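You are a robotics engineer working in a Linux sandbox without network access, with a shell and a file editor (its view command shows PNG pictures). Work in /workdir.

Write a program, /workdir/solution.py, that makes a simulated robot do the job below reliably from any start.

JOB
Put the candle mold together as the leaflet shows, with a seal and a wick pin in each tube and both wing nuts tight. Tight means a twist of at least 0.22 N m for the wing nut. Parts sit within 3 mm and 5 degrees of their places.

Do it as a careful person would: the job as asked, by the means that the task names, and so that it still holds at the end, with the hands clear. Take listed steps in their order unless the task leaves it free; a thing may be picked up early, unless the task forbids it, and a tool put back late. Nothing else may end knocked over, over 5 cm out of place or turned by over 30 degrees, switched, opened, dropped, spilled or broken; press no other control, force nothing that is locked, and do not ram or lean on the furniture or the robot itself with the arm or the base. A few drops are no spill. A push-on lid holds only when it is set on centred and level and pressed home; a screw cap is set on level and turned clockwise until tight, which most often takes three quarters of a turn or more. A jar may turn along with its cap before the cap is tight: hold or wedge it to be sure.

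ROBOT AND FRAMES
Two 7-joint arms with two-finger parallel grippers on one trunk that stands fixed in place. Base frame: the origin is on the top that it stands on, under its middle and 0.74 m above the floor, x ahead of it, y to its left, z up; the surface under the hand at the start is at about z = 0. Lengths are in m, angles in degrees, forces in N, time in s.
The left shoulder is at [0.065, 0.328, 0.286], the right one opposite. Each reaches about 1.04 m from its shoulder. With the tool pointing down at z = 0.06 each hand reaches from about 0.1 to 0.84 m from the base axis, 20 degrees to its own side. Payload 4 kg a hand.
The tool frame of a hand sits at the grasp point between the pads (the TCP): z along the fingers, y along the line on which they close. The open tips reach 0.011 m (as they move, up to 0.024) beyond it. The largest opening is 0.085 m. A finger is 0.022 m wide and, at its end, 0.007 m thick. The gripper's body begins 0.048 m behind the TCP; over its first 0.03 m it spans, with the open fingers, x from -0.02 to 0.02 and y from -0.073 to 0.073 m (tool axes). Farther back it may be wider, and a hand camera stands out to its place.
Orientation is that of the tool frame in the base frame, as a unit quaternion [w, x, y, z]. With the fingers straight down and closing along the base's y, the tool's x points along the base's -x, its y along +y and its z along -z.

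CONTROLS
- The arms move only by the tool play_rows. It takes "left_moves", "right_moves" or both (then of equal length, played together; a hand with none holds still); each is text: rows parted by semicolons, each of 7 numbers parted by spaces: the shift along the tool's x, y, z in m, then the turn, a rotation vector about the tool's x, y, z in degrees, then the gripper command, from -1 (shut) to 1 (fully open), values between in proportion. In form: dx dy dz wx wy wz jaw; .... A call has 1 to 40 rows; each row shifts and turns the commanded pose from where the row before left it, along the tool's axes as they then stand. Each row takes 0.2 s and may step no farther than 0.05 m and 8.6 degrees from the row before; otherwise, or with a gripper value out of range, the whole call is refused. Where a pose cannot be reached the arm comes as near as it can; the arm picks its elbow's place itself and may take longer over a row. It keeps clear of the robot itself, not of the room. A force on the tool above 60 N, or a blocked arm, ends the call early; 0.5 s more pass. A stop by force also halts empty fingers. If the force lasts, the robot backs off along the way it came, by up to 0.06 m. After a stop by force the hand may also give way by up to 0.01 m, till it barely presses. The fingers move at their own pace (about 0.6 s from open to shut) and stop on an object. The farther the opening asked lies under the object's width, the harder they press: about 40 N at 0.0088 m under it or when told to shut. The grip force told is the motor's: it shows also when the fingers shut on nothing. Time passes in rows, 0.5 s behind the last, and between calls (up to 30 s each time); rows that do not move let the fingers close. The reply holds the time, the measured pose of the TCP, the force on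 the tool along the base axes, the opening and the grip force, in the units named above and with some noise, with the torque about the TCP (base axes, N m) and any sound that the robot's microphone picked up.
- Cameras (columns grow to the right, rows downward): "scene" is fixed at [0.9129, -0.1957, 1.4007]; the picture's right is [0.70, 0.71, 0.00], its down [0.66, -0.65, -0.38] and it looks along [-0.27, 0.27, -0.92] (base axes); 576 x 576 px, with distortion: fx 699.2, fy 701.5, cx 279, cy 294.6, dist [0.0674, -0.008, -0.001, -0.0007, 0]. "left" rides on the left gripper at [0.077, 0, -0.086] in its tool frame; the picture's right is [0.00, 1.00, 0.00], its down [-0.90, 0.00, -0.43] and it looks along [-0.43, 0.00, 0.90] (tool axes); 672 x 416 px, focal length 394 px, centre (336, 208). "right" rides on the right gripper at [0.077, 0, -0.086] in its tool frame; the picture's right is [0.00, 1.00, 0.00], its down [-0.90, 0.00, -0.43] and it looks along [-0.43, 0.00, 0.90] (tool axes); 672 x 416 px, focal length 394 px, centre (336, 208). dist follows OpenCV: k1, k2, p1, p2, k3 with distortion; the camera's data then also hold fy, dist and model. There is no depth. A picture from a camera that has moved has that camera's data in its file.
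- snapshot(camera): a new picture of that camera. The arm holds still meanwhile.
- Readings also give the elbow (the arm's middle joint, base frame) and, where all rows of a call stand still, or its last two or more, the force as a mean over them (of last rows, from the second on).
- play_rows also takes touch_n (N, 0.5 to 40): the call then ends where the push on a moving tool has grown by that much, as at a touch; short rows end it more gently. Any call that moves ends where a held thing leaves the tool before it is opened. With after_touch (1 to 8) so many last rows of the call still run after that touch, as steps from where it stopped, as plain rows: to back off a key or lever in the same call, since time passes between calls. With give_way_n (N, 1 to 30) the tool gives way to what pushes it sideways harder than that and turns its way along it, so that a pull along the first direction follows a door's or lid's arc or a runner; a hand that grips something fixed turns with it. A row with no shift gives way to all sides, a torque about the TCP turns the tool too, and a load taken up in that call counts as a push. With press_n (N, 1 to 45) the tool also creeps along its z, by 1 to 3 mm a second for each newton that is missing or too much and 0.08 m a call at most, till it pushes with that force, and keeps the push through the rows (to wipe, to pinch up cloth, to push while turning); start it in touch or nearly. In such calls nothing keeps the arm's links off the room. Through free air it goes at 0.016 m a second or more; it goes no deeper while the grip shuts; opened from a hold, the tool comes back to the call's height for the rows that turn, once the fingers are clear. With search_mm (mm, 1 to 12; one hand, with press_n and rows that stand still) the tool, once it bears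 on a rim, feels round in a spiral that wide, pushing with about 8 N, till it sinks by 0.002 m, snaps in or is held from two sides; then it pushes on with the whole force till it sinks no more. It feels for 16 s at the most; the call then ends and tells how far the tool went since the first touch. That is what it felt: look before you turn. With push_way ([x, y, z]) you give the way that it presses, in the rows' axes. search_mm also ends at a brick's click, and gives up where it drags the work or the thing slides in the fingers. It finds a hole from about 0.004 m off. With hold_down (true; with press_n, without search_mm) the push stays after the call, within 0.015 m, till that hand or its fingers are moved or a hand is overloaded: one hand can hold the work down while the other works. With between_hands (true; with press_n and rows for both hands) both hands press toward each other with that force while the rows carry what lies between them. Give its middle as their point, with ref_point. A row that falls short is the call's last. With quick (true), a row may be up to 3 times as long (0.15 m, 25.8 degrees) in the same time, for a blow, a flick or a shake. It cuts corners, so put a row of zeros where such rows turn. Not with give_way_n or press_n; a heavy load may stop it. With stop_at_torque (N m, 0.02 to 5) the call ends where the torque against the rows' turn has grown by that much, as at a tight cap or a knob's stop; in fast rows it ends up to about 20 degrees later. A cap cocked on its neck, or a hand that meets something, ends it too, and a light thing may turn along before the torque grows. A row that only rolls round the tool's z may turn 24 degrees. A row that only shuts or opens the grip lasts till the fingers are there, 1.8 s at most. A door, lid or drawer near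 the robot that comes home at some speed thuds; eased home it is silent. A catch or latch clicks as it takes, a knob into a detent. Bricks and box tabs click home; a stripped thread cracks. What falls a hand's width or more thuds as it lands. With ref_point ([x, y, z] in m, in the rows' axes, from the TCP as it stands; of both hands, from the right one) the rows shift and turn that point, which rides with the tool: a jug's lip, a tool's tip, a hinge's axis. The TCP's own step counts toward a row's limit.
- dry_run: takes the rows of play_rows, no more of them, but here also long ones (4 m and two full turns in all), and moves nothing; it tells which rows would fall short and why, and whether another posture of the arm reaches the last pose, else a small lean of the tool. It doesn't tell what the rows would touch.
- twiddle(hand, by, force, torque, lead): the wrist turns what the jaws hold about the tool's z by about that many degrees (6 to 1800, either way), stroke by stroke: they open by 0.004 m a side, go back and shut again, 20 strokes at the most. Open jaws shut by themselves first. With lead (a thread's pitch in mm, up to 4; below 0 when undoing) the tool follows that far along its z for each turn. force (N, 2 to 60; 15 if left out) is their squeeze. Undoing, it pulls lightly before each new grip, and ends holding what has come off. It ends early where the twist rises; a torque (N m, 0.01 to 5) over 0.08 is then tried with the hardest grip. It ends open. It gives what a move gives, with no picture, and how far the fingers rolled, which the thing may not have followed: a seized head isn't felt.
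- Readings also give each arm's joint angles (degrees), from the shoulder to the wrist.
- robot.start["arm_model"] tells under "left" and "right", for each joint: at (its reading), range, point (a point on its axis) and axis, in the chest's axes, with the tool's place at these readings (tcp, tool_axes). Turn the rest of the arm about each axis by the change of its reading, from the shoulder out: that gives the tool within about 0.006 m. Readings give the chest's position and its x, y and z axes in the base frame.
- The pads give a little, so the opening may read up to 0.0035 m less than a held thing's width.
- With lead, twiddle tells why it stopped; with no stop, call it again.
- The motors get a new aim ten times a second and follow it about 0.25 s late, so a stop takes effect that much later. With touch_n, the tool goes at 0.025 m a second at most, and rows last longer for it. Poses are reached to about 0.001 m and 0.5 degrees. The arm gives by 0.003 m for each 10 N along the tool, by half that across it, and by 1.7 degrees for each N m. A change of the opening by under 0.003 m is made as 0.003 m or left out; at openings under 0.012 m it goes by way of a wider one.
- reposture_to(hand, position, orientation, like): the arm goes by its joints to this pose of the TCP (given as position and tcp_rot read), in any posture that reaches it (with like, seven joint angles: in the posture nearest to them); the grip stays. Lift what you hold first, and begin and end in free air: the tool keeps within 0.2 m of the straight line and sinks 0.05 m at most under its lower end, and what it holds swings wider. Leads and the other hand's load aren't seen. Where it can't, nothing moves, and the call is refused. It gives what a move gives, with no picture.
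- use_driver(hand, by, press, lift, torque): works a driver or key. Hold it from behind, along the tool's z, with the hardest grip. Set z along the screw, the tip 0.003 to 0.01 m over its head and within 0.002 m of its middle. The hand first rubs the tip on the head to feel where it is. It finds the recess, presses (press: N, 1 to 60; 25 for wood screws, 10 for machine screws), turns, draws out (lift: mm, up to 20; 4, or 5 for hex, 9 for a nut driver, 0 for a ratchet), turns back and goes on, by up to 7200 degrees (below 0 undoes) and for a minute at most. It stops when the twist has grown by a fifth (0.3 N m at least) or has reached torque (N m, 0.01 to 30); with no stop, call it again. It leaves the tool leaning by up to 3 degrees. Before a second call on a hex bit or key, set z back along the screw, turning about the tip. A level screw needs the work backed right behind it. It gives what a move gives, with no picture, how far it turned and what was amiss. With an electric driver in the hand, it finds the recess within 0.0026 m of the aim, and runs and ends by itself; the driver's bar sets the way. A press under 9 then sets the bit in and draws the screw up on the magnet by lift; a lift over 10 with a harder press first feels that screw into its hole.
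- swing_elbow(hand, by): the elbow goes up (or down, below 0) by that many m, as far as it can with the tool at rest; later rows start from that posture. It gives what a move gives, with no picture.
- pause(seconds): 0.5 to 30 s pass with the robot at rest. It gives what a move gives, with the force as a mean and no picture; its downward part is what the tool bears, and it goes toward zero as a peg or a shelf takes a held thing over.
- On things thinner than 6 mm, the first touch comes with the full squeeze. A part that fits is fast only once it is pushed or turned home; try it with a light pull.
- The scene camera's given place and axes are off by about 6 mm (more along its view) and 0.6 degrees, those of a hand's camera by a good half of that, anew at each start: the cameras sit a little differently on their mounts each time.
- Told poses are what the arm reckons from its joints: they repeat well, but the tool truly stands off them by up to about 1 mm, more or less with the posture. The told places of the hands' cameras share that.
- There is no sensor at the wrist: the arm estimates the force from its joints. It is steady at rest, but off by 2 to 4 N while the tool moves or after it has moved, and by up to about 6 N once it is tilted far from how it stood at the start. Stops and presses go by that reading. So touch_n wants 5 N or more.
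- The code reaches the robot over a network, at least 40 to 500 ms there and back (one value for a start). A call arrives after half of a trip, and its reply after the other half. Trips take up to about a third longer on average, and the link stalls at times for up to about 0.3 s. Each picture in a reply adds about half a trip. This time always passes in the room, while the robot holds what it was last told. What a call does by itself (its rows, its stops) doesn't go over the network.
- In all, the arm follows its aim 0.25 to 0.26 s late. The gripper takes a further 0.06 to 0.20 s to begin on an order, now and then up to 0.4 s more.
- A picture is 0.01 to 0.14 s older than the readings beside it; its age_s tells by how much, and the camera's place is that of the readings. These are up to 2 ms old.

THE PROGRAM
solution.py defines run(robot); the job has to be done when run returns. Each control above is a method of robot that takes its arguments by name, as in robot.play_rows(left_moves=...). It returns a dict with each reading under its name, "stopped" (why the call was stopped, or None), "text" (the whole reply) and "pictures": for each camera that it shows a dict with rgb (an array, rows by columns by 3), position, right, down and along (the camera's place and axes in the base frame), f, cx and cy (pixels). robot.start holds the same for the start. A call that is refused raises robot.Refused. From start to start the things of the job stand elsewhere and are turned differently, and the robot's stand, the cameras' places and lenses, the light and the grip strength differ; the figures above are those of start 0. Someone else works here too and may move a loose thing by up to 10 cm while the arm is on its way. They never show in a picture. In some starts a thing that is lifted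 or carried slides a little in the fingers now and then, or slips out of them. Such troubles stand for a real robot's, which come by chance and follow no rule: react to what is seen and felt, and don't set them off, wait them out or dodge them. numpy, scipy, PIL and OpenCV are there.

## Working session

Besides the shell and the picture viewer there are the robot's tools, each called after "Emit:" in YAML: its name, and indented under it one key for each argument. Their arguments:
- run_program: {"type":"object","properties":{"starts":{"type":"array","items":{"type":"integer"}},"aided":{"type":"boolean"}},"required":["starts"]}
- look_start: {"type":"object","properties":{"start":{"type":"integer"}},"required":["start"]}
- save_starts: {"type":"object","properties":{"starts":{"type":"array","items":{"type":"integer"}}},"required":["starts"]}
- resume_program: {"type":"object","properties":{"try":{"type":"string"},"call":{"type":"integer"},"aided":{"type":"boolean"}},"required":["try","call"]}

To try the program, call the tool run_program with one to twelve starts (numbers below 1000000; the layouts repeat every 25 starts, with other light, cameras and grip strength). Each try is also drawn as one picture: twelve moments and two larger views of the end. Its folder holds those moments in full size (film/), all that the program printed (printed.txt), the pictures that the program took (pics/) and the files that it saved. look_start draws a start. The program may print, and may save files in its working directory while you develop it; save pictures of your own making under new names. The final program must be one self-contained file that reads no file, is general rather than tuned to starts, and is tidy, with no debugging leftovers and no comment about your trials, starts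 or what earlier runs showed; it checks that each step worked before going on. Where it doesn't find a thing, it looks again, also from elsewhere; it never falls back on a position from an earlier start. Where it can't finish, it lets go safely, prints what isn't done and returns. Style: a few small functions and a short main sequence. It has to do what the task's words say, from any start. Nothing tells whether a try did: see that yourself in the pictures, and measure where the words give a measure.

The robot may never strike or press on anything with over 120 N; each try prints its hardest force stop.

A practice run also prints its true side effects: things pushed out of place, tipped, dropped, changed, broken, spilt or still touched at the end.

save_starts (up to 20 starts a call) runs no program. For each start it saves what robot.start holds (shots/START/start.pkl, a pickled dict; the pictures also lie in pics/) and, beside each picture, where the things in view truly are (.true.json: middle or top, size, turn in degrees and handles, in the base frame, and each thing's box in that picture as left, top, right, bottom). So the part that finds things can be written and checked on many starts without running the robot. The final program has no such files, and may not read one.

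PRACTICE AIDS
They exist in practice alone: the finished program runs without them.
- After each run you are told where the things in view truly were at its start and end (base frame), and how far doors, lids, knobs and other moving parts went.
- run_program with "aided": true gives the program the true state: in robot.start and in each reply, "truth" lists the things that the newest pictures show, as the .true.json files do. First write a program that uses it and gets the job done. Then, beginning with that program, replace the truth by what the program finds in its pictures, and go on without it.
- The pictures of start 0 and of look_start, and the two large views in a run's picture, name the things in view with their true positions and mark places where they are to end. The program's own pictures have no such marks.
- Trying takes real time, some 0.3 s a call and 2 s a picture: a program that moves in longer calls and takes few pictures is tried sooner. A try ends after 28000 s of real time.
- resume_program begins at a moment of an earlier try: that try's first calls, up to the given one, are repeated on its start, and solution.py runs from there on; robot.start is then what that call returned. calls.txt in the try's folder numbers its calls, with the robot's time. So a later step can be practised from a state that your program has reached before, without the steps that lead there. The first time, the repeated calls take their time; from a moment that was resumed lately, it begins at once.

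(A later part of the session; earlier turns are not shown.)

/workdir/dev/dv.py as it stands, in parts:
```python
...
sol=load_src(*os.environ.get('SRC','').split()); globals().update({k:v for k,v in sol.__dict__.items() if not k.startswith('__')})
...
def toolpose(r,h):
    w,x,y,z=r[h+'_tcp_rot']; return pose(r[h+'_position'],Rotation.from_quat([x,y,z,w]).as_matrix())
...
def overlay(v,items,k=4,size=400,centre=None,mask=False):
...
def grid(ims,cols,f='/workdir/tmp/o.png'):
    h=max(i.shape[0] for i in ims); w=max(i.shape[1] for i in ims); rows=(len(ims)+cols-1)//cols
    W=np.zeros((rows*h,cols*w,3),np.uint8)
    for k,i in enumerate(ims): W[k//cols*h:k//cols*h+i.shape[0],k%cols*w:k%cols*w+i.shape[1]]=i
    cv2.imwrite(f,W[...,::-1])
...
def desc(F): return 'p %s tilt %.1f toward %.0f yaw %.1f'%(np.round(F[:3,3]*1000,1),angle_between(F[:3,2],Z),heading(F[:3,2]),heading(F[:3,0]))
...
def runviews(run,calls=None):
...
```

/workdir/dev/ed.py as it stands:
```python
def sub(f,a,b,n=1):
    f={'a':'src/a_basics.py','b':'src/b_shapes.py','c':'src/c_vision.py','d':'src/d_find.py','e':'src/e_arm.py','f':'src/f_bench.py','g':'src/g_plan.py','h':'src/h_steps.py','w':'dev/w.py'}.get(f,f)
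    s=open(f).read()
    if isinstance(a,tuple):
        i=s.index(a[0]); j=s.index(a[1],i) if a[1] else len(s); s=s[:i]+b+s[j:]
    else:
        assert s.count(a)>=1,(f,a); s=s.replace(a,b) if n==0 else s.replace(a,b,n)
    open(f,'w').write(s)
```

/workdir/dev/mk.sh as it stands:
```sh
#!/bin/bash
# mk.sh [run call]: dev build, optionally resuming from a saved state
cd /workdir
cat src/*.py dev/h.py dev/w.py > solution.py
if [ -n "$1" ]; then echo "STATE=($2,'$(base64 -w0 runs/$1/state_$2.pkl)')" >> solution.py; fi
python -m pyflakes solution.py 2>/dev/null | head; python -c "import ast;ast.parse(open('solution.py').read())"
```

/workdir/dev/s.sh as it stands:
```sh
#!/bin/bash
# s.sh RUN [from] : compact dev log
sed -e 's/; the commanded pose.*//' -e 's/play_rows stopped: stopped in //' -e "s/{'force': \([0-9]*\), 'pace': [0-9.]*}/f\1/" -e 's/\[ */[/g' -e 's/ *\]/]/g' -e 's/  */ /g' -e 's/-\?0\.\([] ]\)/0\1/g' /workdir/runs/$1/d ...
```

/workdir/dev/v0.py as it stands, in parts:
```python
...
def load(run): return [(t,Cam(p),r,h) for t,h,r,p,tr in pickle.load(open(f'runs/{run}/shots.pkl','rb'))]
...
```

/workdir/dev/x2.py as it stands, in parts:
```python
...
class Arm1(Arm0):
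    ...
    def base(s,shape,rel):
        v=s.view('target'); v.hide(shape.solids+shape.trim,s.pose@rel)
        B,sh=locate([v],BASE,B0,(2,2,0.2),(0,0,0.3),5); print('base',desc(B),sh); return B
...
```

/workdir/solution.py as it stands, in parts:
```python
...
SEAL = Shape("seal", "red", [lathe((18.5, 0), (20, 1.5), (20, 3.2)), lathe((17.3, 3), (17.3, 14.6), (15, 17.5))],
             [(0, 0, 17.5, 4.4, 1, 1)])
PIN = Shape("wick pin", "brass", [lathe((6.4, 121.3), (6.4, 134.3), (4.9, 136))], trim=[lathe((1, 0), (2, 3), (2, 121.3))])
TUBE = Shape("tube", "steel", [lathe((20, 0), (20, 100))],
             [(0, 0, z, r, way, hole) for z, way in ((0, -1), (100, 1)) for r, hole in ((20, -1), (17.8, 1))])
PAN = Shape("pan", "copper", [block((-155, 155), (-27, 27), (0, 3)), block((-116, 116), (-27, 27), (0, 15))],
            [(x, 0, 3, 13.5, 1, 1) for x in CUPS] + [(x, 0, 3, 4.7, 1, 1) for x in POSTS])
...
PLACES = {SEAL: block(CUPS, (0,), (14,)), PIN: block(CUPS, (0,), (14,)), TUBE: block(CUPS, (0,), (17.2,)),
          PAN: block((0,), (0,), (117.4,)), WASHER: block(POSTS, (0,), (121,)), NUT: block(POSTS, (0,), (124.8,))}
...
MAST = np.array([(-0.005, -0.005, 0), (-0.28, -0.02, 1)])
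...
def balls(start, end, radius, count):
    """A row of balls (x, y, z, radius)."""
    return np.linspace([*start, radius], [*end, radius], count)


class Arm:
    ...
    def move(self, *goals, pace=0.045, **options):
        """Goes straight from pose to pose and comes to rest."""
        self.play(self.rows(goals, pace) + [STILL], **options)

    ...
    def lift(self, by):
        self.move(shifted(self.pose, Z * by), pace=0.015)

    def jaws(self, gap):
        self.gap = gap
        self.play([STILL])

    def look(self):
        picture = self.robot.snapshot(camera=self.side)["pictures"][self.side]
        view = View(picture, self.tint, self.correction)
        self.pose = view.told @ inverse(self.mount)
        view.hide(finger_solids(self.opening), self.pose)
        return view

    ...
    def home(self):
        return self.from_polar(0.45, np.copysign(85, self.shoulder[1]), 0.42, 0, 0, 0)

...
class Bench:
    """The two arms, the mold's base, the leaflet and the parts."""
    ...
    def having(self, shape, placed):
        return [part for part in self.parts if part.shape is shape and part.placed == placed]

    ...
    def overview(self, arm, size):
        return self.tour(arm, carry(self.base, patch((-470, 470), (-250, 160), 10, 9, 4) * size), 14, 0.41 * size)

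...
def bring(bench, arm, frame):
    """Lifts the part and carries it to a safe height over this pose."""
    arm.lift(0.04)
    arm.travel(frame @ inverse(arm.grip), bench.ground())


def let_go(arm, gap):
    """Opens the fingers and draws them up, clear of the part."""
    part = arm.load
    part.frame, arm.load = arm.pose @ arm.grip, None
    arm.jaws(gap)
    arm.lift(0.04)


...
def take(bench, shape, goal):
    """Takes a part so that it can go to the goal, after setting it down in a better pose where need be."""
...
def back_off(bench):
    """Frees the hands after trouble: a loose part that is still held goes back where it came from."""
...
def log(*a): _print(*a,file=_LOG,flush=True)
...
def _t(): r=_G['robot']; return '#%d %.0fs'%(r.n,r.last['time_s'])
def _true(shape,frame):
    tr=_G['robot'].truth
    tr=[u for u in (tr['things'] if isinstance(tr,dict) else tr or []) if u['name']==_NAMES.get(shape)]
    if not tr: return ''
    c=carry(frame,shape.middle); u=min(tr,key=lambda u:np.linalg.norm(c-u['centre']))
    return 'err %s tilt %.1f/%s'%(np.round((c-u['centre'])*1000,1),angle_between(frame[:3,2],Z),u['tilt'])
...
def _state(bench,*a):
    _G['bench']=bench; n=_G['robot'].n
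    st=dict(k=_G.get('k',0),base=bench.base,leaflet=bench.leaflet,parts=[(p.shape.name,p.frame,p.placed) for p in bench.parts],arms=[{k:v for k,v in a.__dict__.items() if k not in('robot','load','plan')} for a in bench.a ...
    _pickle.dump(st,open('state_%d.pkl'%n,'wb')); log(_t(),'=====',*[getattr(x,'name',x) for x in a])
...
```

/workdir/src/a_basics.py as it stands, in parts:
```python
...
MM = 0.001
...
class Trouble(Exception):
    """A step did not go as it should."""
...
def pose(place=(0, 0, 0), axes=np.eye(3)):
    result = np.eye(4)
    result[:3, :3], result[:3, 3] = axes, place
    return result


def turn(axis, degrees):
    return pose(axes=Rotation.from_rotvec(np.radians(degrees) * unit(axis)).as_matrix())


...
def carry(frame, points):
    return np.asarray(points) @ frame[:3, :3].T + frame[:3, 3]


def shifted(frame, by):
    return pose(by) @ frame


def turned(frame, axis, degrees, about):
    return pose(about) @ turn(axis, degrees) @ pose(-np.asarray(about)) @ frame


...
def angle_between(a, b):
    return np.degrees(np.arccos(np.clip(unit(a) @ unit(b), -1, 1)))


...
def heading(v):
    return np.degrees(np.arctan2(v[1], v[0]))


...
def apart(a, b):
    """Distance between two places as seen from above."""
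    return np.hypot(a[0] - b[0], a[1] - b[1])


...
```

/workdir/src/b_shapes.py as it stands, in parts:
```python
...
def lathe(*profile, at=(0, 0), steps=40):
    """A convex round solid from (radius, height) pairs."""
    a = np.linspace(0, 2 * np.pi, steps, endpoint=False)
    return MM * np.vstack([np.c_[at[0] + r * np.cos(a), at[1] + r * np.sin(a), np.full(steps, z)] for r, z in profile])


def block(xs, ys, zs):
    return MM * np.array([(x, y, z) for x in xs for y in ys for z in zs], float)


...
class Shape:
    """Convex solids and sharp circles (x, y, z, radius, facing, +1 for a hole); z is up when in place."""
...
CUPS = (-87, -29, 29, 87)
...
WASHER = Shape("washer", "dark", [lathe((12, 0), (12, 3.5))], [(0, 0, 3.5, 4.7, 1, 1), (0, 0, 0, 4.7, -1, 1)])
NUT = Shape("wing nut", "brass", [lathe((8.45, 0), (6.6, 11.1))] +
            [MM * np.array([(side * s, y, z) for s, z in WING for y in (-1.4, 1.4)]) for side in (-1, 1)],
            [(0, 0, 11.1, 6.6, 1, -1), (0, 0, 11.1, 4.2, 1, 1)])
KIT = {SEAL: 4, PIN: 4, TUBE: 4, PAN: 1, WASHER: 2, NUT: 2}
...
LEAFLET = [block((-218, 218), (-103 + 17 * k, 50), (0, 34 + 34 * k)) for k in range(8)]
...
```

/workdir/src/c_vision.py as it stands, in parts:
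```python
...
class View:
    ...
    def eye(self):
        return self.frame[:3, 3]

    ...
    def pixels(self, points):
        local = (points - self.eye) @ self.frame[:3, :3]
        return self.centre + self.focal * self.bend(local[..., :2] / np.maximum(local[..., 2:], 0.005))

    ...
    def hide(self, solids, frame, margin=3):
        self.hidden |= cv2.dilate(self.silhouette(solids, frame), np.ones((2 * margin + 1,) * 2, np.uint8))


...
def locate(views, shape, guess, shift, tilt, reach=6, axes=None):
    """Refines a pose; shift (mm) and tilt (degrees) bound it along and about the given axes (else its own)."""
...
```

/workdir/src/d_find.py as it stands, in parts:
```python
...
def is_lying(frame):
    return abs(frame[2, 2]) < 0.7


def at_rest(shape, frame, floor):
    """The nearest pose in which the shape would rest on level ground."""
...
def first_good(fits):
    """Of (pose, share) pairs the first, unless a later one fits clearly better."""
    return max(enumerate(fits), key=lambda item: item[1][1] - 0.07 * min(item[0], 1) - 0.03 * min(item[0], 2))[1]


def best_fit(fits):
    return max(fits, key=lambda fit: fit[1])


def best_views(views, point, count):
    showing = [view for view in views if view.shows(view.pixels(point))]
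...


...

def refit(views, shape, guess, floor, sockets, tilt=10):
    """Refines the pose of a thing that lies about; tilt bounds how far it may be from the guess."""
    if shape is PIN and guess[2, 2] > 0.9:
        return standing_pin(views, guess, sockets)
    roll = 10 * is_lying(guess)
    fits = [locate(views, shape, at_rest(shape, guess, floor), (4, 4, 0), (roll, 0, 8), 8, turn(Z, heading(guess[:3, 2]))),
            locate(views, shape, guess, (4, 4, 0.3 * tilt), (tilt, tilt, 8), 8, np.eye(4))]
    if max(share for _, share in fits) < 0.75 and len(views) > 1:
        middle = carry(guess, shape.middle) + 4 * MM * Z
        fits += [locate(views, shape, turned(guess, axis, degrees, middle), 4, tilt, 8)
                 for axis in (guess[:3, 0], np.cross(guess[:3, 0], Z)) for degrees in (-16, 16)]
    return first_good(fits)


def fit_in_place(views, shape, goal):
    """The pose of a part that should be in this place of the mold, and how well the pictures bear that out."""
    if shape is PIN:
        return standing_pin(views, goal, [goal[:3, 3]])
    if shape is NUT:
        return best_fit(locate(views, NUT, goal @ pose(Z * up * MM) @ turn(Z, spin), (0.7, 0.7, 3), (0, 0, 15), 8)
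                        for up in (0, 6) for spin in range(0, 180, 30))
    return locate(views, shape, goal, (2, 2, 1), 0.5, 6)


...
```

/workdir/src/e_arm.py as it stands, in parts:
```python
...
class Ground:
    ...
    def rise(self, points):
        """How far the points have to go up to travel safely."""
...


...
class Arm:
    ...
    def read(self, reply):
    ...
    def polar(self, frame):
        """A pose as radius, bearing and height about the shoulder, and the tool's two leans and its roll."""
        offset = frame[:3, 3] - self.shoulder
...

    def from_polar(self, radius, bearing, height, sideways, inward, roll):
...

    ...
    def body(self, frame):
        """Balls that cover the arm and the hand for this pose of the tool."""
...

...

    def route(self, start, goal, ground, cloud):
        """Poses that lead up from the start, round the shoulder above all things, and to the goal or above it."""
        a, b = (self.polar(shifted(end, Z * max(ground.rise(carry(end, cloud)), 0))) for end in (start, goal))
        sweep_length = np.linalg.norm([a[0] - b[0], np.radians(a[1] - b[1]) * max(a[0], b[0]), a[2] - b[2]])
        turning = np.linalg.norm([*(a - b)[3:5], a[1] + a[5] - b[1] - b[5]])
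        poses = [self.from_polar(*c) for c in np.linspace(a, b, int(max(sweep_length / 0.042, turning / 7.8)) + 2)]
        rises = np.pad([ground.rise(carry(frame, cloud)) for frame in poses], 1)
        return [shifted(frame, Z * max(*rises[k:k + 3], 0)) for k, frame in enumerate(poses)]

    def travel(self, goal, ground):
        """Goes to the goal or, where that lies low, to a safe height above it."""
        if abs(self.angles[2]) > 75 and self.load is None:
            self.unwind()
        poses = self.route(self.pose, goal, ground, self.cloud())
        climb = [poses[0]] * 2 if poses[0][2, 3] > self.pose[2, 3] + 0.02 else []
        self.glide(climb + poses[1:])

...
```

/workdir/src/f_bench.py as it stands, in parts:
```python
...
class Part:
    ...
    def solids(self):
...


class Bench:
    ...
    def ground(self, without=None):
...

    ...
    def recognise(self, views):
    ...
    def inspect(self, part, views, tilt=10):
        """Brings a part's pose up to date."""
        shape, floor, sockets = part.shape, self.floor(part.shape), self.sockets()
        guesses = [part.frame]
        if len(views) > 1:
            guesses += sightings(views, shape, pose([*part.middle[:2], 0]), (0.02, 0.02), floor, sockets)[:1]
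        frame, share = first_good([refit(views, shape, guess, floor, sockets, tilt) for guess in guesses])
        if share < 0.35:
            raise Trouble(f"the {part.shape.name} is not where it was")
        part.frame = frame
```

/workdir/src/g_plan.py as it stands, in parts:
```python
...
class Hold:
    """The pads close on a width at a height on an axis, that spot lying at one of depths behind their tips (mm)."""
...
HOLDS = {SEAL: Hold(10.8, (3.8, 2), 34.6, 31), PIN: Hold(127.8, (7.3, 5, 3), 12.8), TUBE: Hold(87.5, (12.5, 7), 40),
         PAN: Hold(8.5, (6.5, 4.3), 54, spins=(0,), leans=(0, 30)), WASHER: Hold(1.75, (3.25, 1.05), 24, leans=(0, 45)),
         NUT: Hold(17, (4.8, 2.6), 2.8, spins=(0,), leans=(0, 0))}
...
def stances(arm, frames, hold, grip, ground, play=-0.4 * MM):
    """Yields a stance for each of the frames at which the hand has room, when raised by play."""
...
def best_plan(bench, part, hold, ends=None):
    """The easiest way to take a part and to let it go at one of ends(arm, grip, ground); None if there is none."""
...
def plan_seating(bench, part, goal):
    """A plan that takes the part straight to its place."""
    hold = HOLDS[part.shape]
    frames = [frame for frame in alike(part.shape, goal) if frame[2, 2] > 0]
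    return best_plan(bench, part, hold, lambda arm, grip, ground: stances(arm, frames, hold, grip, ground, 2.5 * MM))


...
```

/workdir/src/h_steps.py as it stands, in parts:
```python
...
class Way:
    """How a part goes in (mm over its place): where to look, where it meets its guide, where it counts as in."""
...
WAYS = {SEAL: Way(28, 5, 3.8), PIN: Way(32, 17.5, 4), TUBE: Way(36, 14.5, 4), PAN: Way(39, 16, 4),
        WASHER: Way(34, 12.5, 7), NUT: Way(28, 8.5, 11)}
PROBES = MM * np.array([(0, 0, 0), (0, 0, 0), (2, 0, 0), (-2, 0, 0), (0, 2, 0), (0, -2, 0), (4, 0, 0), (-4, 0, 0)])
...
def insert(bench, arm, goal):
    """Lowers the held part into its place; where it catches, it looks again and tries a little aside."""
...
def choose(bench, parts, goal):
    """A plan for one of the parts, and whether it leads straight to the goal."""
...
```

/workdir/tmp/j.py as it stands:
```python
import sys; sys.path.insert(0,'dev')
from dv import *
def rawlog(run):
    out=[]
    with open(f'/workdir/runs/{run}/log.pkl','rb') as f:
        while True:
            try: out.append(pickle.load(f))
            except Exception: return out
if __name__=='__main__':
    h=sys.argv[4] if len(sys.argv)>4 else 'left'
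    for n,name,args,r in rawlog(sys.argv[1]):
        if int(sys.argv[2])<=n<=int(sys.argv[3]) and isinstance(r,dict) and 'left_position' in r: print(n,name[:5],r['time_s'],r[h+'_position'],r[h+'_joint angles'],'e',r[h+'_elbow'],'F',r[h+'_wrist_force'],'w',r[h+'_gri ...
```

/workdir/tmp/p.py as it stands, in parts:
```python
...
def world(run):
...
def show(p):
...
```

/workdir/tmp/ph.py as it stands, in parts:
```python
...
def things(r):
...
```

```bash
cd /workdir; PYTHONPATH=dev python - <<'E'
from ed import sub
sub('b','[lathe((18.5, 0), (20, 1.5), (20, 3.2)), lathe((17.3, 3), (17.3, 14.6), (15, 17.5))]','[lathe((18.5, 0), (19.8, 1.5), (19.8, 3)), lathe((17.15, 3), (17.15, 14.6), (14.8, 17.5))]')
sub('b','[lathe((6.4, 121.3), (6.4, 134.3), (4.9, 136))]','[lathe((6.2, 121.3), (6.4, 121.6), (6.4, 134.3), (4.8, 136))]')
sub('b','[lathe((12, 0), (12, 3.5))]','[lathe((11.6, 0), (12, 0.4), (12, 3.1), (11.6, 3.5))]')
E
bash dev/s.sh 026_start32 | awk '/#877/,/#99[0-9]/' | grep -v "offset_of\|stroke" | cut -c1-150 | head -24; python tmp/j.py 026_start32 883 888 | cut -d' ' -f1-6,18-;  python tmp/j.py 026_start33 843 848 | cut -d' ' -f1-6,18-; bash dev/s.sh 026_start33 | grep "choose.*nut" | cut -c1-140; python - <<'E'
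import sys; sys.path.insert(0,'/workdir/tmp'); sys.path.insert(0,'/workdir/dev')
from j import *
for run,a0,a1 in (('026_start33',843,848),('026_start33',678,680),('026_start32',882,885)):
  for n,name,a,r in rawlog(run):
    if a0<n<a1 and isinstance(r,dict): print(run,n,r.get('left_grasp_force'),[l[:150] for l in r['text'].split('\n') if 'sound' in l],a.get('left_moves','')[:75])
E
```

```text
#877 1707s inspect n2 [0.75, 0.55] 0.56 moved d [-5.2 -1.9 -1.5] r [1.3 0.8 0] err [184.4 -36.3 -126.5] tilt 1.5/0
#877 1707s choose s0/d4.8 wing nut direct l e7.3 (3.8/16 3.5/16) a0 lean 2>0 roll -6>55 at [0.502 -0.044 0.018]
#880 1716s inspect n1 [0.72] 0.72 moved d [-0.8 -0.4 1.5] r [1.3 0.8 0.2] err [183.5 -36.9 -125.] tilt 0.0/0
#883 1721s grasp width 4.1 tool err d [-0.5 0.3 0.2] r [0.2 -0.2 -0.1]
 #884 row 4 (left hand): the held thing left the tool
#884 1723s install TROUBLE the left arm was stopped: stopped in row 4 (left hand): the held thing left the tool
#890 1729s back_off 
#894 1734s fit_in_place wing nut n2 0.12 d [0.1 0.3 7.8] err [228.9 154.9 7.6] tilt 0.0/0
#923 1774s recognise 14 views: seal 0 wick pin 0 tube 0 pan 0 washer 0 wing nut 1
#927 1783s inspect n2 [0.87, 0.87] 0.87 moved d [-0.4 -0.1 0] r [0 0 -1.1] err [185.5 -37. -125.] tilt 0.0/0
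#930 1792s inspect n1 [0.74] 0.73 moved d [-0.5 -0.3 0] r [0 0 -0.3] err [185. -37.3 -125.] tilt 0.0/0
#933 1797s grasp width 4.1 tool err d [-0.4 0.6 0.5] r [0.2 0.3 0]
#937 1805s check_load [0.58, 0.55, 0.52] w 4.1 grip d [-0.9 -0.1 0] r [0 0 0] err [229.3 154.1 45.7] tilt 0.1/0
#939 1807s check_load [0.59, 0.59, 0.58] w 4.1 grip d [0 0 0] r [0 0 0] err [228.7 154.8 27.5] tilt 0.0/0
#943 1813s feel f6 above 9.6 xy [-0.5 0.2] F [0.4 -0.7 0.4] touch
#945 1823s feel f10 above -11.9 xy [-0.3 0.6] F [-1.5 0.3 -0.2] touch
#946 1824s start_thread True p [546.9 145.9 177.5] tilt 179.5>105 yaw -150.6
883 play_ 1721.1 [0.501, -0.0446, 0.046] F [1.1, 0.0, 1.4] w 0.0041
884 play_ 1722.7 [0.5013, -0.045, 0.086] F [0.1, -1.0, -0.1] w 0.0
885 play_ 1723.5 [0.5013, -0.0449, 0.0858] F [0.1, -1.0, 0.0] w 0.0
886 play_ 1724.6 [0.5013, -0.0449, 0.0857] F [0.0, -1.1, 0.0] w 0.01
887 play_ 1726.1 [0.5017, -0.045, 0.126] F [0.0, -0.2, 0.9] w 0.01
888 play_ 1726.9 [0.5015, -0.0448, 0.1255] F [0.1, -0.2, 1.0] w 0.01
843 play_ 1800.8 [0.151, -0.0317, 0.0341] F [-0.4, -2.0, 0.5] w 0.0521
844 play_ 1802.6 [0.1509, -0.032, 0.0352] F [0.6, -1.5, 3.5] w 0.0363
845 play_ 1804.2 [0.151, -0.0315, 0.0742] F [-1.4, -1.1, -0.9] w 0.0363
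846 play_ 1805.6 [0.1514, -0.0319, 0.2081] F [-1.8, -1.6, 0.2] w 0.0
847 play_ 1806.6 [0.1514, -0.0318, 0.208] F [-2.6, -2.1, 0.1] w 0.0
848 play_ 1808.0 [0.1514, -0.0318, 0.2079] F [-2.7, -2.1, 0.0] w 0.0101
#665 1415s choose s7/d1.3 wing nut DOWN29 l e3.2 (3.1/16 2.6/16) a83 lean 15>53 roll 90>71 at [0.619 0.318 0.016]
#719 1510s choose s0/d4.8 wing nut direct l e6.8 (3.4/16 3.4/16) a0 lean 0>0 roll -86>-87 at [0.621 0.291 0.02]
#829 1768s choose s7/d1.3 wing nut DOWN36 l e2.3 (3.2/16 2.1/16) a92 lean 22>55 roll -50>65 at [0.154 -0.026 0.016]
#835 1782s choose s6/d1.3 wing nut DOWN36 l e2.3 (3.2/16 2.1/16) a91 lean 23>54 roll -50>66 at [0.155 -0.027 0.015]
#886 1867s choose s6/d1.3 wing nut DOWN29 l e3.6 (3.5/16 2.6/16) a83 lean 15>53 roll -21>64 at [0.146 -0.038 0.016]
#917 1937s choose s0/d4.8 wing nut direct l e7.3 (3.8/16 3.5/16) a0 lean 0>0 roll -10>59 at [0.493 -0.044 0.02]
026_start33 844 36.4 [] 0.000000 0.000000 0.000000 0.000000 0.000000 0.000000 -1.000000
026_start33 845 36.9 [] -0.005194 0.000522 -0.012269 0.000000 0.000000 0.000000 -1.000000;-0.005194
026_start33 846 3.2 [] -0.017259 0.001718 -0.040781 -0.000000 0.000000 0.000000 -1.000000;-0.01725
026_start33 847 29.2 [] 0.000000 0.000000 0.000000 0.000000 0.000000 0.000000 -1.000000
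026_start33 679 32.3 [] 0.000000 0.000000 0.000000 0.000000 0.000000 0.000000 -1.000000
026_start32 883 24.5 [] 0.000000 0.000000 0.000000 0.000000 0.000000 0.000000 -1.000000
026_start32 884 22.8 [] -0.000045 -0.000039 -0.013333 0.000000 0.000000 0.000000 -1.000000;-0.00004
```

```bash
cd /workdir; PYTHONPATH=dev python - <<'E'
from ed import sub
sub('d','''def refit(''','''def standing_nut(views, guess, shift):
    return best_fit(locate(views, NUT, guess @ turn(Z, spin), shift, (0, 0, 15), 8) for spin in range(0, 180, 30))


def refit(''')
sub('d','''    roll = 10 * is_lying(guess)
''','''    if shape is NUT and guess[2, 2] > 0.9:
        return standing_nut(views, at_rest(NUT, guess, floor), (4, 4, 0))
    roll = 10 * is_lying(guess)
''')
sub('d',('        return best_fit(locate(views, NUT, goal @ pose(Z * up','    return locate(views, shape, goal'),'''        return best_fit(standing_nut(views, shifted(goal, Z * up * MM), (0.7, 0.7, 3)) for up in (0, 6))
''')
sub('g','WASHER: Hold(1.75, (3.25, 1.05), 24, leans=(0, 45))','WASHER: Hold(1.75, (4, 1.05), 24, leans=(0, 30))')
sub('g','''    return best_plan(bench, part, hold, lambda arm, grip, ground: stances(arm, frames, hold, grip, ground, 2.5 * MM))''',
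'''    play = (7 if part.shape is WASHER else 2.5) * MM
    return best_plan(bench, part, hold, lambda arm, grip, ground: stances(arm, frames, hold, grip, ground, play))''')
sub('h','WASHER: Way(34, 12.5, 7)','WASHER: Way(38, 12.5, 8.5)')
sub('e',('    def route','    def travel'),'''    def arc(self, a, b):
        """Poses a row apart between two polar poses, without the first."""
        length = np.linalg.norm([a[0] - b[0], np.radians(a[1] - b[1]) * max(a[0], b[0]), a[2] - b[2]])
        turning = np.linalg.norm([*(a - b)[3:5], a[1] + a[5] - b[1] - b[5]])
        return [self.from_polar(*c) for c in np.linspace(a, b, int(max(length / 0.042, turning / 7.8)) + 2)[1:]]

    def route(self, start, goal, ground, cloud):
        """Poses that lead up from the start, round the shoulder above all things, and to the goal or above it."""
        a, b = (self.polar(shifted(end, Z * max(ground.rise(carry(end, cloud)), 0))) for end in (start, goal))
        poses = self.arc(a, b)
        if not all(map(self.is_clear, poses)):
            c, d = (np.array([min(end[0], 0.52), np.clip(end[1], -65, 65), *end[2:]]) for end in (a, b))
            poses = self.arc(a, c) + self.arc(c, d) + self.arc(d, b)
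        poses.insert(0, self.from_polar(*a))
        rises = np.pad([ground.rise(carry(frame, cloud)) for frame in poses], 1)
        return [shifted(frame, Z * max(*rises[k:k + 3], 0)) for k, frame in enumerate(poses)]

''')
sub('h','    if share < 0.35:\n        raise Trouble(f"the {shape.name} is not in the fingers','    if share < 0.3:\n        raise Trouble(f"the {shape.name} is not in the fingers')
E
cat > tmp/p4.py <<'E'
import sys; sys.path.insert(0,'tmp')
from p import *
from j import rawlog
b=world('017_start7'); a=b.arms[0]
def gap(F):
    B=a.body(F); D=sol.cdist(B[:,:3],a.obstacles[:,:3])-B[:,3:]-a.obstacles[:,3]; i,j=np.unravel_index(D.argmin(),D.shape); return round(D.min()*1000),i-len(B),j-30
for run in ('026_start49','026_start33','026_start32','026_start27'):
    G=[(gap(toolpose(r,'left')),n,'other arm' in r['text']) for n,name,_,r in rawlog(run) if n>35 and isinstance(r,dict) and 'left_position' in r and abs(r['right_position'][1])>.75]
    print(sorted(g for g in G if not g[2])[:5],[g for g in G if g[2]][:2])
E
python tmp/p4.py; python tmp/p.py | grep "washer\|NONE([1-9]"
```

```text
[((-30, np.int64(-5), np.int64(8)), 719, False), ((-30, np.int64(-5), np.int64(8)), 720, False), ((-30, np.int64(-5), np.int64(8)), 721, False), ((-30, np.int64(-5), np.int64(8)), 722, False), ((-30, np.int64(-5), np.int64(8)), 723, False)] [((-30, np.int64(-5), np.int64(8)), 710, True), ((-30, np.int64(-5), np.int64(8)), 711, True)]
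[((6, np.int64(-6), np.int64(8)), 489, False), ((6, np.int64(-5), np.int64(10)), 54, False), ((9, np.int64(-1), np.int64(8)), 493, False), ((9, np.int64(-1), np.int64(8)), 494, False), ((11, np.int64(-3), np.int64(8)), 490, False)] []
[((-26, np.int64(-7), np.int64(8)), 343, False), ((-14, np.int64(-5), np.int64(8)), 342, False), ((-3, np.int64(-7), np.int64(8)), 344, False), ((0, np.int64(-7), np.int64(9)), 479, False), ((0, np.int64(-7), np.int64(9)), 529, False)] []
[((0, np.int64(-6), np.int64(8)), 343, False), ((0, np.int64(-6), np.int64(8)), 710, False), ((2, np.int64(-5), np.int64(10)), 778, False), ((3, np.int64(-5), np.int64(10)), 573, False), ((4, np.int64(-5), np.int64(10)), 524, False)] []
  washer   | s-4/d4.0 l e3.7 (3.0/16 1.6/16) a0 lean 0>0 | s-0/d4.0 l e2.2 (1.7/16 1.5/16) a15 lean 15>15
  washer   | s0/d4.0 l e3.6 (2.0/16 1.6/16) a0 lean 0>0 | s-0/d4.0 l e1.5 (1.6/16 1.4/16) a22 lean 22>22
  washer   | s0/d4.0 l e3.7 (2.0/16 1.7/16) a0 lean 0>0 | s-0/d4.0 l e1.5 (1.6/16 1.4/16) a22 lean 22>22
  washer   | s0/d4.0 l e3.6 (2.0/16 1.6/16) a0 lean 0>0 | s-0/d4.0 l e3.0 (1.9/16 1.6/16) a7 lean 7>7
  washer   | s0/d4.0 l e3.6 (2.0/16 1.7/16) a0 lean 0>0 | s-0/d4.0 l e2.2 (1.7/16 1.5/16) a15 lean 15>15
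  washer   | s0/d4.0 l e3.6 (2.0/16 1.6/16) a0 lean 0>0 | s-0/d4.0 l e2.2 (1.7/16 1.5/16) a15 lean 15>15
  washer   | s0/d4.0 l e3.7 (2.0/16 1.7/16) a0 lean 0>0 | s-0/d4.0 l e2.1 (1.7/16 1.3/16) a15 lean 15>15
  washer   | s0/d4.0 l e3.6 (2.0/16 1.6/16) a0 lean 0>0 | s0/d4.0 l e3.6 (2.0/16 1.7/16) a0 lean 0>0
  washer   | s0/d4.0 l e3.5 (2.0/16 1.6/16) a0 lean 0>0 | s-0/d4.0 l e2.9 (1.9/16 1.6/16) a7 lean 7>7
  washer   | s4/d4.0 l e3.6 (2.8/16 1.7/16) a0 lean 0>0 | s0/d4.0 l e3.8 (2.0/16 1.8/16) a0 lean 0>0
  washer   | s0/d4.0 l e3.7 (2.0/16 1.7/16) a0 lean 0>0 | s0/d4.0 r e2.3 (2.4/16 1.9/16) a0 lean 0>0
  washer   | s0/d4.0 l e3.6 (2.0/16 1.6/16) a0 lean 0>0 | s-0/d4.0 l e2.2 (1.7/16 1.5/16) a15 lean 15>15
```

```bash
cd /workdir; PYTHONPATH=dev python - <<'E'
from ed import sub
sub('e','0.25 * elbow, 0.09, 3)','0.25 * elbow, 0.08, 3)')
sub('w',"        Bench.__init__=init;","""            for a,o in (b.arms,b.arms[::-1]): a.mishaps=[]; a.obstacles=np.vstack([balls(*MAST,.03,30),o.body(o.home())])
        Bench.__init__=init;""")
E
cat > dev/x5.py <<'E'

def assemble(bench):
    for shape,h in ((PIN,.035),(PIN,.06),(PIN,.12),(PIN,None),(WASHER,.04),(WASHER,.1),(TUBE,.04),(TUBE,.12),(PAN,.08)):
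        try:
            goal=bench.base@pose(PLACES[shape][0]); plan=take(bench,shape,goal); arm=plan.arm
            if h: arm.lift(h); arm.move(shifted(arm.pose,X*.008))
            else: bring(bench,arm,plan.end.frame)
            let_go(arm,.06); bench.parts.remove(plan.part); arm.look(); log('DROP',shape.name,h,_true(shape,plan.part.frame))
        except Trouble: back_off(bench)
    _state(bench,'dropped')
    bench.overview(bench.arms[0],1.0)
    log(_t(),'overview done')
E
bash dev/mk.sh 024_start23 151; cat dev/x5.py >> solution.py
```

```text
(no output)
```

Emit:
resume_program:
  try: "024_start23"
  call: 151
  aided: true

```text
start 23: the program ran to its end; ended at 599 s after 163 calls; force stops 0; side effects: none; picture: runs/027_start23/film.png
truly, at the start (base frame, m): mold tube middle [0.346, -0.198, 0.059], turned -26.0 degrees; rubber seal middle [0.234, -0.036, 0.018], turned -88.0 degrees; wick pin middle [0.361, -0.071, 0.077], turned 38.0 degrees; mold tube middle [0.15, -0.068, 0.059], turned 140.0 degrees; rubber seal middle [0.143, -0.188, 0.009], turned -133.0 degrees; wick pin middle [0.299, -0.124, 0.077], turned 38.0 degrees; mold tube middle [0.669, 0.38, 0.059], turned 127.0 degrees; rubber seal middle [0.806, 0.04, 0.009], turned -116.0 degrees; wick pin middle [0.698, 0.196, 0.077], turned 38.0 degrees; mold tube middle [0.63, 0.337, 0.059], turned -51.0 degrees; rubber seal middle [0.778, 0.398, 0.016], turned 3.0 degrees; wick pin middle [0.759, 0.245, 0.077], turned 38.0 degrees; pouring pan middle [0.594, -0.023, 0.022], turned -149.0 degrees; fiber washer middle [0.833, 0.257, 0.021], turned 38.0 degrees; wing nut middle [0.249, -0.247, 0.008], turned -134.0 degrees; wing nut middle [0.917, 0.226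, 0.007], turned -80.0 degrees
truly, at the end (base frame, m): mold tube middle [0.354, -0.198, 0.059], turned -21.0 degrees; rubber seal middle [0.473, 0.086, 0.035], turned -60.0 degrees; wick pin middle [0.447, -0.033, 0.014], turned 126.0 degrees; mold tube middle [0.158, -0.068, 0.059], turned 144.0 degrees; rubber seal middle [0.427, 0.05, 0.033], turned -61.0 degrees; wick pin middle [0.382, -0.124, 0.014], turned -148.0 degrees; mold tube middle [0.669, 0.38, 0.059], turned 127.0 degrees; rubber seal middle [0.519, 0.122, 0.035], turned -70.0 degrees; wick pin middle [0.731, 0.277, 0.014], turned -14.0 degrees; mold tube middle [0.63, 0.337, 0.059], turned -51.0 degrees; rubber seal middle [0.564, 0.158, 0.034], turned 22.0 degrees; wick pin middle [0.419, 0.05, 0.09], turned 15.0 degrees; pouring pan middle [0.601, -0.023, 0.02], turned -150.0 degrees; fiber washer middle [0.893, 0.252, 0.008], turned -118.0 degrees; wing nut middle [0.249, -0.247, 0.008], turned -134.0 degrees; wing nut middle [0.917, 0.226, 0.007], turned -80.0 degrees
The mold is together and both wing nuts are tight.
```

```bash
cd /workdir; bash dev/s.sh 027_start23 | grep "DROP\|TROUBLE\|=====" | cut -c1-100; cat > tmp/w.py <<'E'
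import sys,re; sys.path.insert(0,'dev')
from dv import *
st,V=runviews('027_start23'); n0=max(int(f.split('_')[-1][:-4]) for f in glob.glob('runs/027_start23/state_*.pkl') if int(f.split('_')[-1][:-4])<300)
vs=[v for n,v in V.items() if n>n0]; print(len(vs)); T={}
for v in vs:
    for t in v.things: T[(t['name'],tuple(np.round(t['centre'],2)))]=t
ims=[]
for t in T.values():
    if t['name'] in('wick pin','fiber washer'): print(t['name'],t['centre'],t['tilt'])
    if t['name']=='wick pin':
        for v in best_views(vs,np.array(t['centre']),3): ims.append(overlay(v,[],k=1.4,size=260,centre=v.pixels(np.array(t['centre']))))
grid(ims,6)
E
python tmp/w.py
```

```text
DROP wick pin 0.035 err [69.9 52.7 34.] tilt 1.5/1
DROP wick pin 0.06 err [-75.5 1. 122.5] tilt 1.1/88
DROP wick pin 0.12 err [-53.4 -49. 119.4] tilt 1.5/1
DROP wick pin None err [7. 2. 156.7] tilt 0.1/8
DROP washer 0.04 err [-19.6 0.1 49.4] tilt 0.1/180
DROP washer 0.1 err [-51.8 5.2 113.7] tilt 0.4/37
DROP tube 0.04 err [-0.2 0.5 39.9] tilt 0.1/0
DROP tube 0.12 err [-0.6 0.5 119.2] tilt 0.2/0
DROP pan 0.08 err [0.3 -0.3 81.3] tilt 17.7/12
#283 541s ===== dropped
#314 599s ===== end
14
wick pin [0.447, -0.033, 0.014] 88
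wick pin [0.382, -0.124, 0.014] 88
wick pin [0.731, 0.277, 0.014] 88
wick pin [0.419, 0.05, 0.09] 8
fiber washer [0.893, 0.252, 0.008] 37
fiber washer [0.296, -0.19, 0.011] 180
```

View /workdir/tmp/o.png

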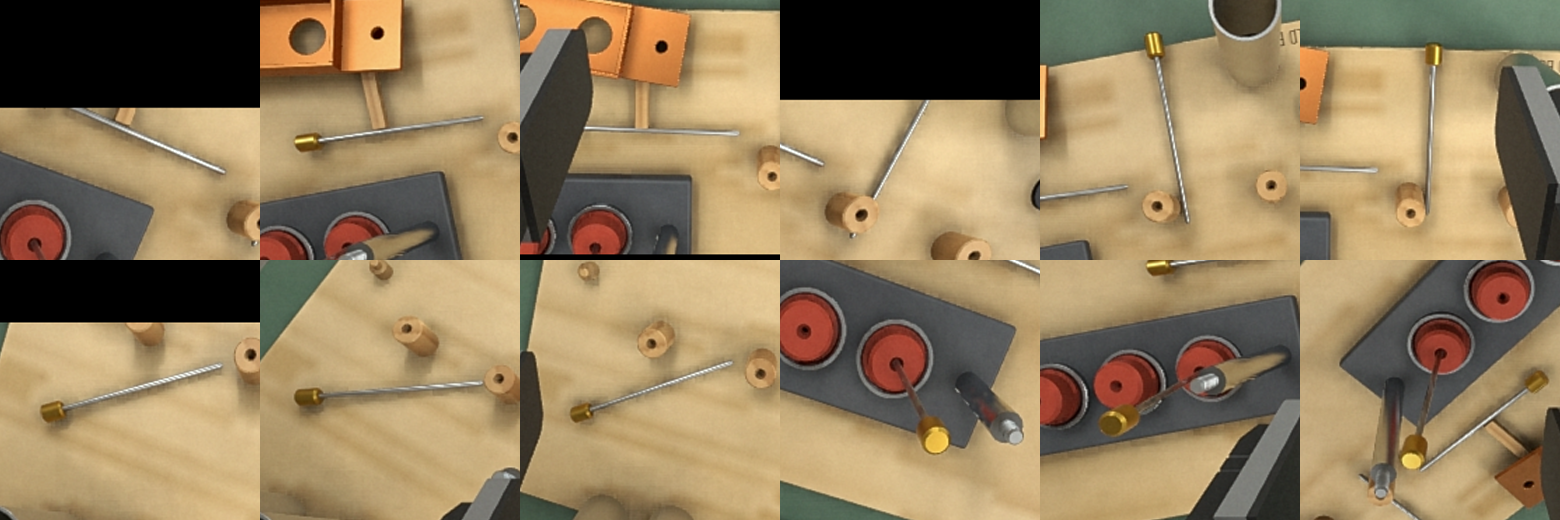

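```bash
cd /workdir; PYTHONPATH=dev python - <<'E'
from ed import sub
sub('b','TUBE = Shape(','WHOLE_PIN = Shape("wick pin", "steel", PIN.solids + PIN.trim)\nTUBE = Shape(')
sub('d',('    corners = carry(rest, shape.corners) / MM','RESTS ='),'''    corners = carry(rest, shape.corners) / MM
    hulls = [cv2.convexHull(np.float32(carry(rest, solid)[:, :2] / MM)) for solid in shape.solids]
    grid = block(*[np.arange(corners[:, k].min() - 7, corners[:, k].max() + 7, 2) for k in (0, 1)],
                 (carry(rest, shape.solids[0])[:, 2].mean() / MM,))
    depth = np.array([max(cv2.pointPolygonTest(hull, point[:2] / MM, True) for hull in hulls) for point in grid])
    colour = "grey" if shape is TUBE else shape.colour
    marks = [(colour, weight, np.random.default_rng(0).permutation(grid[where])[:80])
             for weight, where in ((1, depth > 1), (-1, (depth < -3) & (depth > -6.5)))]
    if shape is PIN and is_lying(rest):
        marks += [("grey", weight, carry(rest, block(xs, (0,), range(10, 116, 7)))) for weight, xs in ((1, (0,)), (-1, (-7, 7)))]
    return marks


''')
sub('d','3 if shape is PAN else 12','3 if shape in (PAN, PIN) else 12')
sub('d',('    roll = 10 * is_lying(guess)','def fit_in_place'),'''    fit = partial(locate, views, WHOLE_PIN if shape is PIN else shape)
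    fits = [fit(at_rest(shape, guess, floor), (4, 4, 0), (10 * is_lying(guess), 0, 8), 8, turn(Z, heading(guess[:3, 2]))),
            fit(guess, (4, 4, 0.3 * tilt), (tilt, tilt, 8), 8, np.eye(4))]
    if max(share for _, share in fits) < 0.75 and len(views) > 1:
        middle = carry(guess, shape.middle) + 4 * MM * Z
        fits += [fit(turned(guess, axis, degrees, middle), 4, tilt, 8)
                 for axis in (guess[:3, 0], np.cross(guess[:3, 0], Z)) for degrees in (-16, 16)]
    return first_good(fits)


''')
E
cat > tmp/w.py <<'E'
import sys,re,time; sys.path.insert(0,'dev'); sys.path.insert(0,'tmp')
from p import *
st,V=runviews('027_start23'); vs=[v for n,v in V.items() if n>283]
b=world('017_start23'); b.base=st['base']; b.leaflet=st['leaflet']; b.parts=[sol.Part({s.name:s for s in KIT}[n],f,p) for n,f,p in st['parts']]
T={}
for v in vs:
    v.hide(LEAFLET,b.leaflet)
    for t in v.things: T[(t['name'],tuple(np.round(t['centre'],2)))]=t
old=sol.refit
def rf(views,shape,g,*a):
    r=old(views,shape,g,*a)
    if shape in (PIN,WASHER): print(shape.name,desc(r[0]),'%.2f'%r[1])
    return r
sol.refit=rf
t0=time.time(); b.recognise(vs); print(time.time()-t0)
for p in b.parts:
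    if not p.placed:
        t=min((t for t in T.values() if p.shape.name in t['name']),key=lambda t:np.linalg.norm(p.middle-t['centre']))
        try: pl,d=sol.choose(b,[p],b.base@pose(PLACES[p.shape][-1])); s=str(d)+show(pl)
        except Trouble: s='NONE'
        print(p.shape.name,np.round((p.middle-t['centre'])*1000,1),'%.0f/%d'%(angle_between(p.frame[:3,2],Z),t['tilt']),s)
E
python tmp/w.py
```

```text
wick pin p [427.   50.1  24.5] tilt 7.0 toward 179 yaw 38.8 0.57
wick pin p [ 297.4 -122.3    8.9] tilt 46.1 toward -45 yaw 41.9 0.00
wick pin p [392.6 -74.3  10.4] tilt 87.5 toward 37 yaw 126.2 0.72
wick pin p [710.5 211.6  11.2] tilt 88.1 toward 72 yaw 162.2 0.75
wick pin p [339.8 -69.7  11.1] tilt 88.0 toward -52 yaw 37.9 0.68
wick pin p [548.7 119.   11. ] tilt 88.0 toward -115 yaw -24.9 0.25
wick pin p [413.7  99.6  23.1] tilt 88.1 toward -50 yaw 40.0 0.19
wick pin p [495.9 129.8  23. ] tilt 88.0 toward -91 yaw -0.6 0.26
wick pin p [375.2  44.4  23. ] tilt 88.0 toward -20 yaw 70.3 0.23
wick pin p [601.6  73.3  10.9] tilt 87.9 toward -147 yaw -56.5 0.21
wick pin p [577.9 100.1  11. ] tilt 88.0 toward -131 yaw -40.6 0.20
wick pin p [801.2 450.7  11. ] tilt 88.0 toward -114 yaw -23.9 0.26
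wick pin p [765.6 460.8  11. ] tilt 88.0 toward -97 yaw -7.2 0.23
wick pin p [ 443.2 -114.4   11. ] tilt 88.0 toward 66 yaw 156.1 0.30
washer p [891.1 251.   12.7] tilt 27.5 toward 26 yaw 39.6 0.33
washer p [ 296.4 -189.4   10.2] tilt 7.8 toward -74 yaw 36.4 0.68
washer p [484.1 119.4  31.4] tilt 0.0 toward -134 yaw 39.1 0.12
washer p [534.6 176.4  31.4] tilt 0.0 toward -167 yaw 37.7 0.14
washer p [503.7  71.9  31.4] tilt 0.0 toward -0 yaw 38.2 0.13
washer p [439.1  83.6  31.4] tilt 0.0 toward -146 yaw 38.0 0.13
washer p [549.  107.9  31.4] tilt 0.0 toward 151 yaw 37.8 0.12
washer p [498.1 148.5  31.4] tilt 0.0 toward -72 yaw 37.9 0.15
washer p [553.  191.4  31.4] tilt 0.0 toward 40 yaw 38.6 0.10
washer p [460.2  52.3  31.4] tilt 0.0 toward 23 yaw 38.8 0.13
washer p [482.7  53.8  31.4] tilt 0.0 toward -14 yaw 38.4 0.13
washer p [ 296.6 -189.8    8.9] tilt 0.0 toward -93 yaw 39.6 0.78
washer p [892.6 250.6   3.8] tilt 25.2 toward 27 yaw 39.9 0.62
washer p [546.6 102.5  20.9] tilt 0.0 toward -41 yaw 37.7 0.12
washer p [501.8  68.5  20.9] tilt 0.0 toward -34 yaw 37.3 0.11
washer p [496.2 146.7  20.9] tilt 0.0 toward 128 yaw 38.0 0.16
washer p [534.7 177.1  20.9] tilt 0.0 toward -110 yaw 38.9 0.16
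washer p [580.7 131.4  20.9] tilt 0.0 toward -71 yaw 37.4 0.08
washer p [439.4  18.   20.9] tilt 0.0 toward -67 yaw 38.6 0.14
washer p [588.6 218.3  20.9] tilt 0.0 toward 33 yaw 38.1 0.21
washer p [457.1  32.2  20.9] tilt 0.0 toward -50 yaw 39.1 0.13
13.444911241531372
wick pin [ 0.1 -0.6 -0.5] 88/88 Falses7/d3.0 l e-7.5 (2.2/16 1.9/16) a105 lean 18>17
wick pin [-0.1 -0.4 -0.7] 88/88 Trues7/d3.0 l e-3.3 (0.8/16 3.0/16) a38 lean 50>38
wick pin [-0.6  0.6 -0.6] 88/88 Trues7/d3.0 r e-3.4 (2.6/16 3.1/16) a38 lean 51>38
wick pin [-0.4  0.3  2. ] 7/8 Trues0/d7.3 l e7.4 (3.6/16 3.8/16) a0 lean 7>0
tube [ 0.5  0.  -0.1] 0/0 Trues0/d12.5 l e7.5 (3.8/16 3.7/16) a0 lean 0>0
tube [-0.5  0.2 -0.1] 0/0 Trues0/d12.5 l e7.5 (3.8/16 3.7/16) a0 lean 0>0
tube [-0.3 -0.4 -0.1] 0/0 Trues0/d12.5 l e7.5 (3.7/16 3.7/16) a0 lean 0>0
tube [ 0.  -0.1 -0.1] 0/0 Trues0/d12.5 l e7.5 (3.8/16 3.7/16) a0 lean 0>0
pan [0.1 0.2 0.2] 13/12 Trues0/d6.5 l e5.4 (3.2/16 3.2/16) a15 lean 17>15
washer [ 0.6  0.2 -0.4] 0/180 Trues0/d1.0 l e4.0 (3.5/16 2.0/16) a0 lean 0>0
washer [ 0.3 -1.1 -2.6] 25/37 NONE
wing nut [0.7 0.5 0.5] 94/91 Falses-0/d-1.8 l e2.3 (3.5/16 3.3/16) a94 lean 0>3
wing nut [-0.3  0.2 -0.1] 99/98 NONE
```

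```bash
cd /workdir; cat > tmp/fin.py <<'E'
import sys; sys.path.insert(0,'dev'); sys.path.insert(0,'tmp')
from ph import *
for run in sys.argv[1:]:
    L=rawlog(run); st=pickle.load(open(sorted(glob.glob(f'runs/{run}/state_*.pkl'))[0],'rb')); B=st['base']; T=open(f'runs/{run}/dev.txt').read()
    import re; n0=int(re.search(r'#(\d+) \S+ ===== 30',T)[1]); out=run
    for c in CUPS:
        p=carry(B,[c*MM,0,0]); last=None; out+=' |'
        for n,name,a,r in L:
            for t in things(r):
                if n>n0 and t['name']=='wick pin' and apart(t['centre'],p)<.012 and t['tilt']!=last: last=t['tilt']; out+=' %d(%.1f)'%(last,apart(t['centre'],p)*1000)
    print(out)
E
python tmp/fin.py 026_start{49,33,32,27} 024_start{4,5,13}; bash dev/s.sh 026_start32 | awk '/===== 30/,0' | cut -c1-120
```

```text
026_start49 | 4(3.5) 1(2.0) | 4(4.0) 1(1.7) | 4(4.5) 1(0.5) | 4(3.8) 1(1.8) 2(2.7)
026_start33 | 4(2.3) 1(2.9) | 4(3.0) 1(2.1) | 4(2.7) 1(2.3) 2(2.8) | 4(3.4) 1(2.1)
026_start32 | 4(3.3) 2(2.2) | 4(3.0) 2(2.2) | 4(3.8) 2(3.0) | 4(3.6) 2(3.2) 3(2.8) 2(2.6) 3(1.9)
026_start27 | 4(3.3) 1(1.7) | 4(3.4) 1(1.2) | 4(3.4) 1(1.6) | 4(3.2) 1(1.8)
024_start4 | 4(5.0) 2(1.7) | 4(3.7) 0(1.6) | 4(2.5) 2(2.5) | 4(4.5) 1(1.6)
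024_start5 | 4(3.9) 1(1.7) | 4(3.5) 1(2.4) | 4(3.3) 1(2.2) | 4(3.7) 1(1.6)
024_start13 | 4(3.7) 3(2.8) 1(1.7) | 4(3.7) 2(1.7) 3(1.6) | 4(3.3) 1(2.4) | 4(2.7) 1(1.6)
#1117 2183s ===== 30 straighten wick pin
#1121 2189s fit_in_place wick pin n2 0.59 d [0 0 0] err [-0.2 0.3 0] tilt 3.2/4
#1126 2199s fit_in_place wick pin n1 0.50 d [0 0 0] err [-0.2 0.1 0] tilt 2.4/2
#1132 2211s fit_in_place wick pin n1 0.54 d [0 0 0] err [-0.8 0.3 0] tilt 2.9/3
#1137 2221s fit_in_place wick pin n1 0.52 d [0 0 0] err [-0.2 -0.3 0] tilt 2.2/2
#1142 2232s ===== 31 straighten wick pin
#1147 2242s fit_in_place wick pin n2 0.57 d [0 0 0] err [-0.3 1. 0] tilt 3.3/4
#1153 2256s fit_in_place wick pin n1 0.58 d [0 0 0] err [0.2 0.2 0.1] tilt 1.8/2
#1153 2256s ===== 32 straighten wick pin
#1159 2268s fit_in_place wick pin n2 0.53 d [0 0 0] err [-0.4 0.9 0] tilt 3.5/4
#1165 2281s fit_in_place wick pin n1 0.57 d [0 0 0] err [0 0.2 0.1] tilt 1.7/2
#1165 2281s ===== 33 straighten wick pin
#1169 2286s fit_in_place wick pin n2 0.64 d [0 0 0] err [0.4 1.2 0] tilt 3.4/4
#1175 2298s fit_in_place wick pin n1 0.56 d [0 0 0] err [0 0.9 0.1] tilt 1.9/2
#1176 2304s END cpu 92
#1176 2304s ===== end
```

```bash
cd /workdir; PYTHONPATH=dev python - <<'E'
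from ed import sub
sub('h','reversed(range(6))','reversed(range(8))')
sub('h',('        missing = [','    if bench.base is not None'),'''        missing = {shape.name: count - len(bench.having(shape, placed=True)) for shape, count in KIT.items()}
        print(f"Not finished: {trouble}.", *(f"Not fitted: {count} x {name}." for name, count in missing.items() if count))
''')
E
cat > dev/chaos.py <<'E'

_bring=bring; _cnt={}
def bring(bench,arm,frame):
    sh=arm.load.shape; _cnt[sh]=_cnt.get(sh,0)+1
    rng=np.random.default_rng(int(bench.base[0,3]*1e6)+len(sh.name))
    if sh in (SEAL,PIN,WASHER) and _cnt[sh]==1+rng.integers(KIT[sh]):
        arm.lift(.02); arm.gap=arm.opening+.006; arm.lift(rng.uniform(.03,.12)); log(_t(),'CHAOS',sh.name); arm.jaws(0.); raise Trouble('chaos')
    _bring(bench,arm,frame)
LIMIT=10
E
sed -i 's/arm.lift(.02); arm.gap=arm.opening+.006; arm.lift(rng.uniform(.03,.12))/arm.lift(rng.uniform(.02,.1)); arm.gap=arm.opening+.008; arm.move(shifted(arm.pose,np.array([.01,0,.06])))/' dev/chaos.py
bash dev/mk.sh; cat dev/chaos.py >> solution.py
```

```text
(no output)
```

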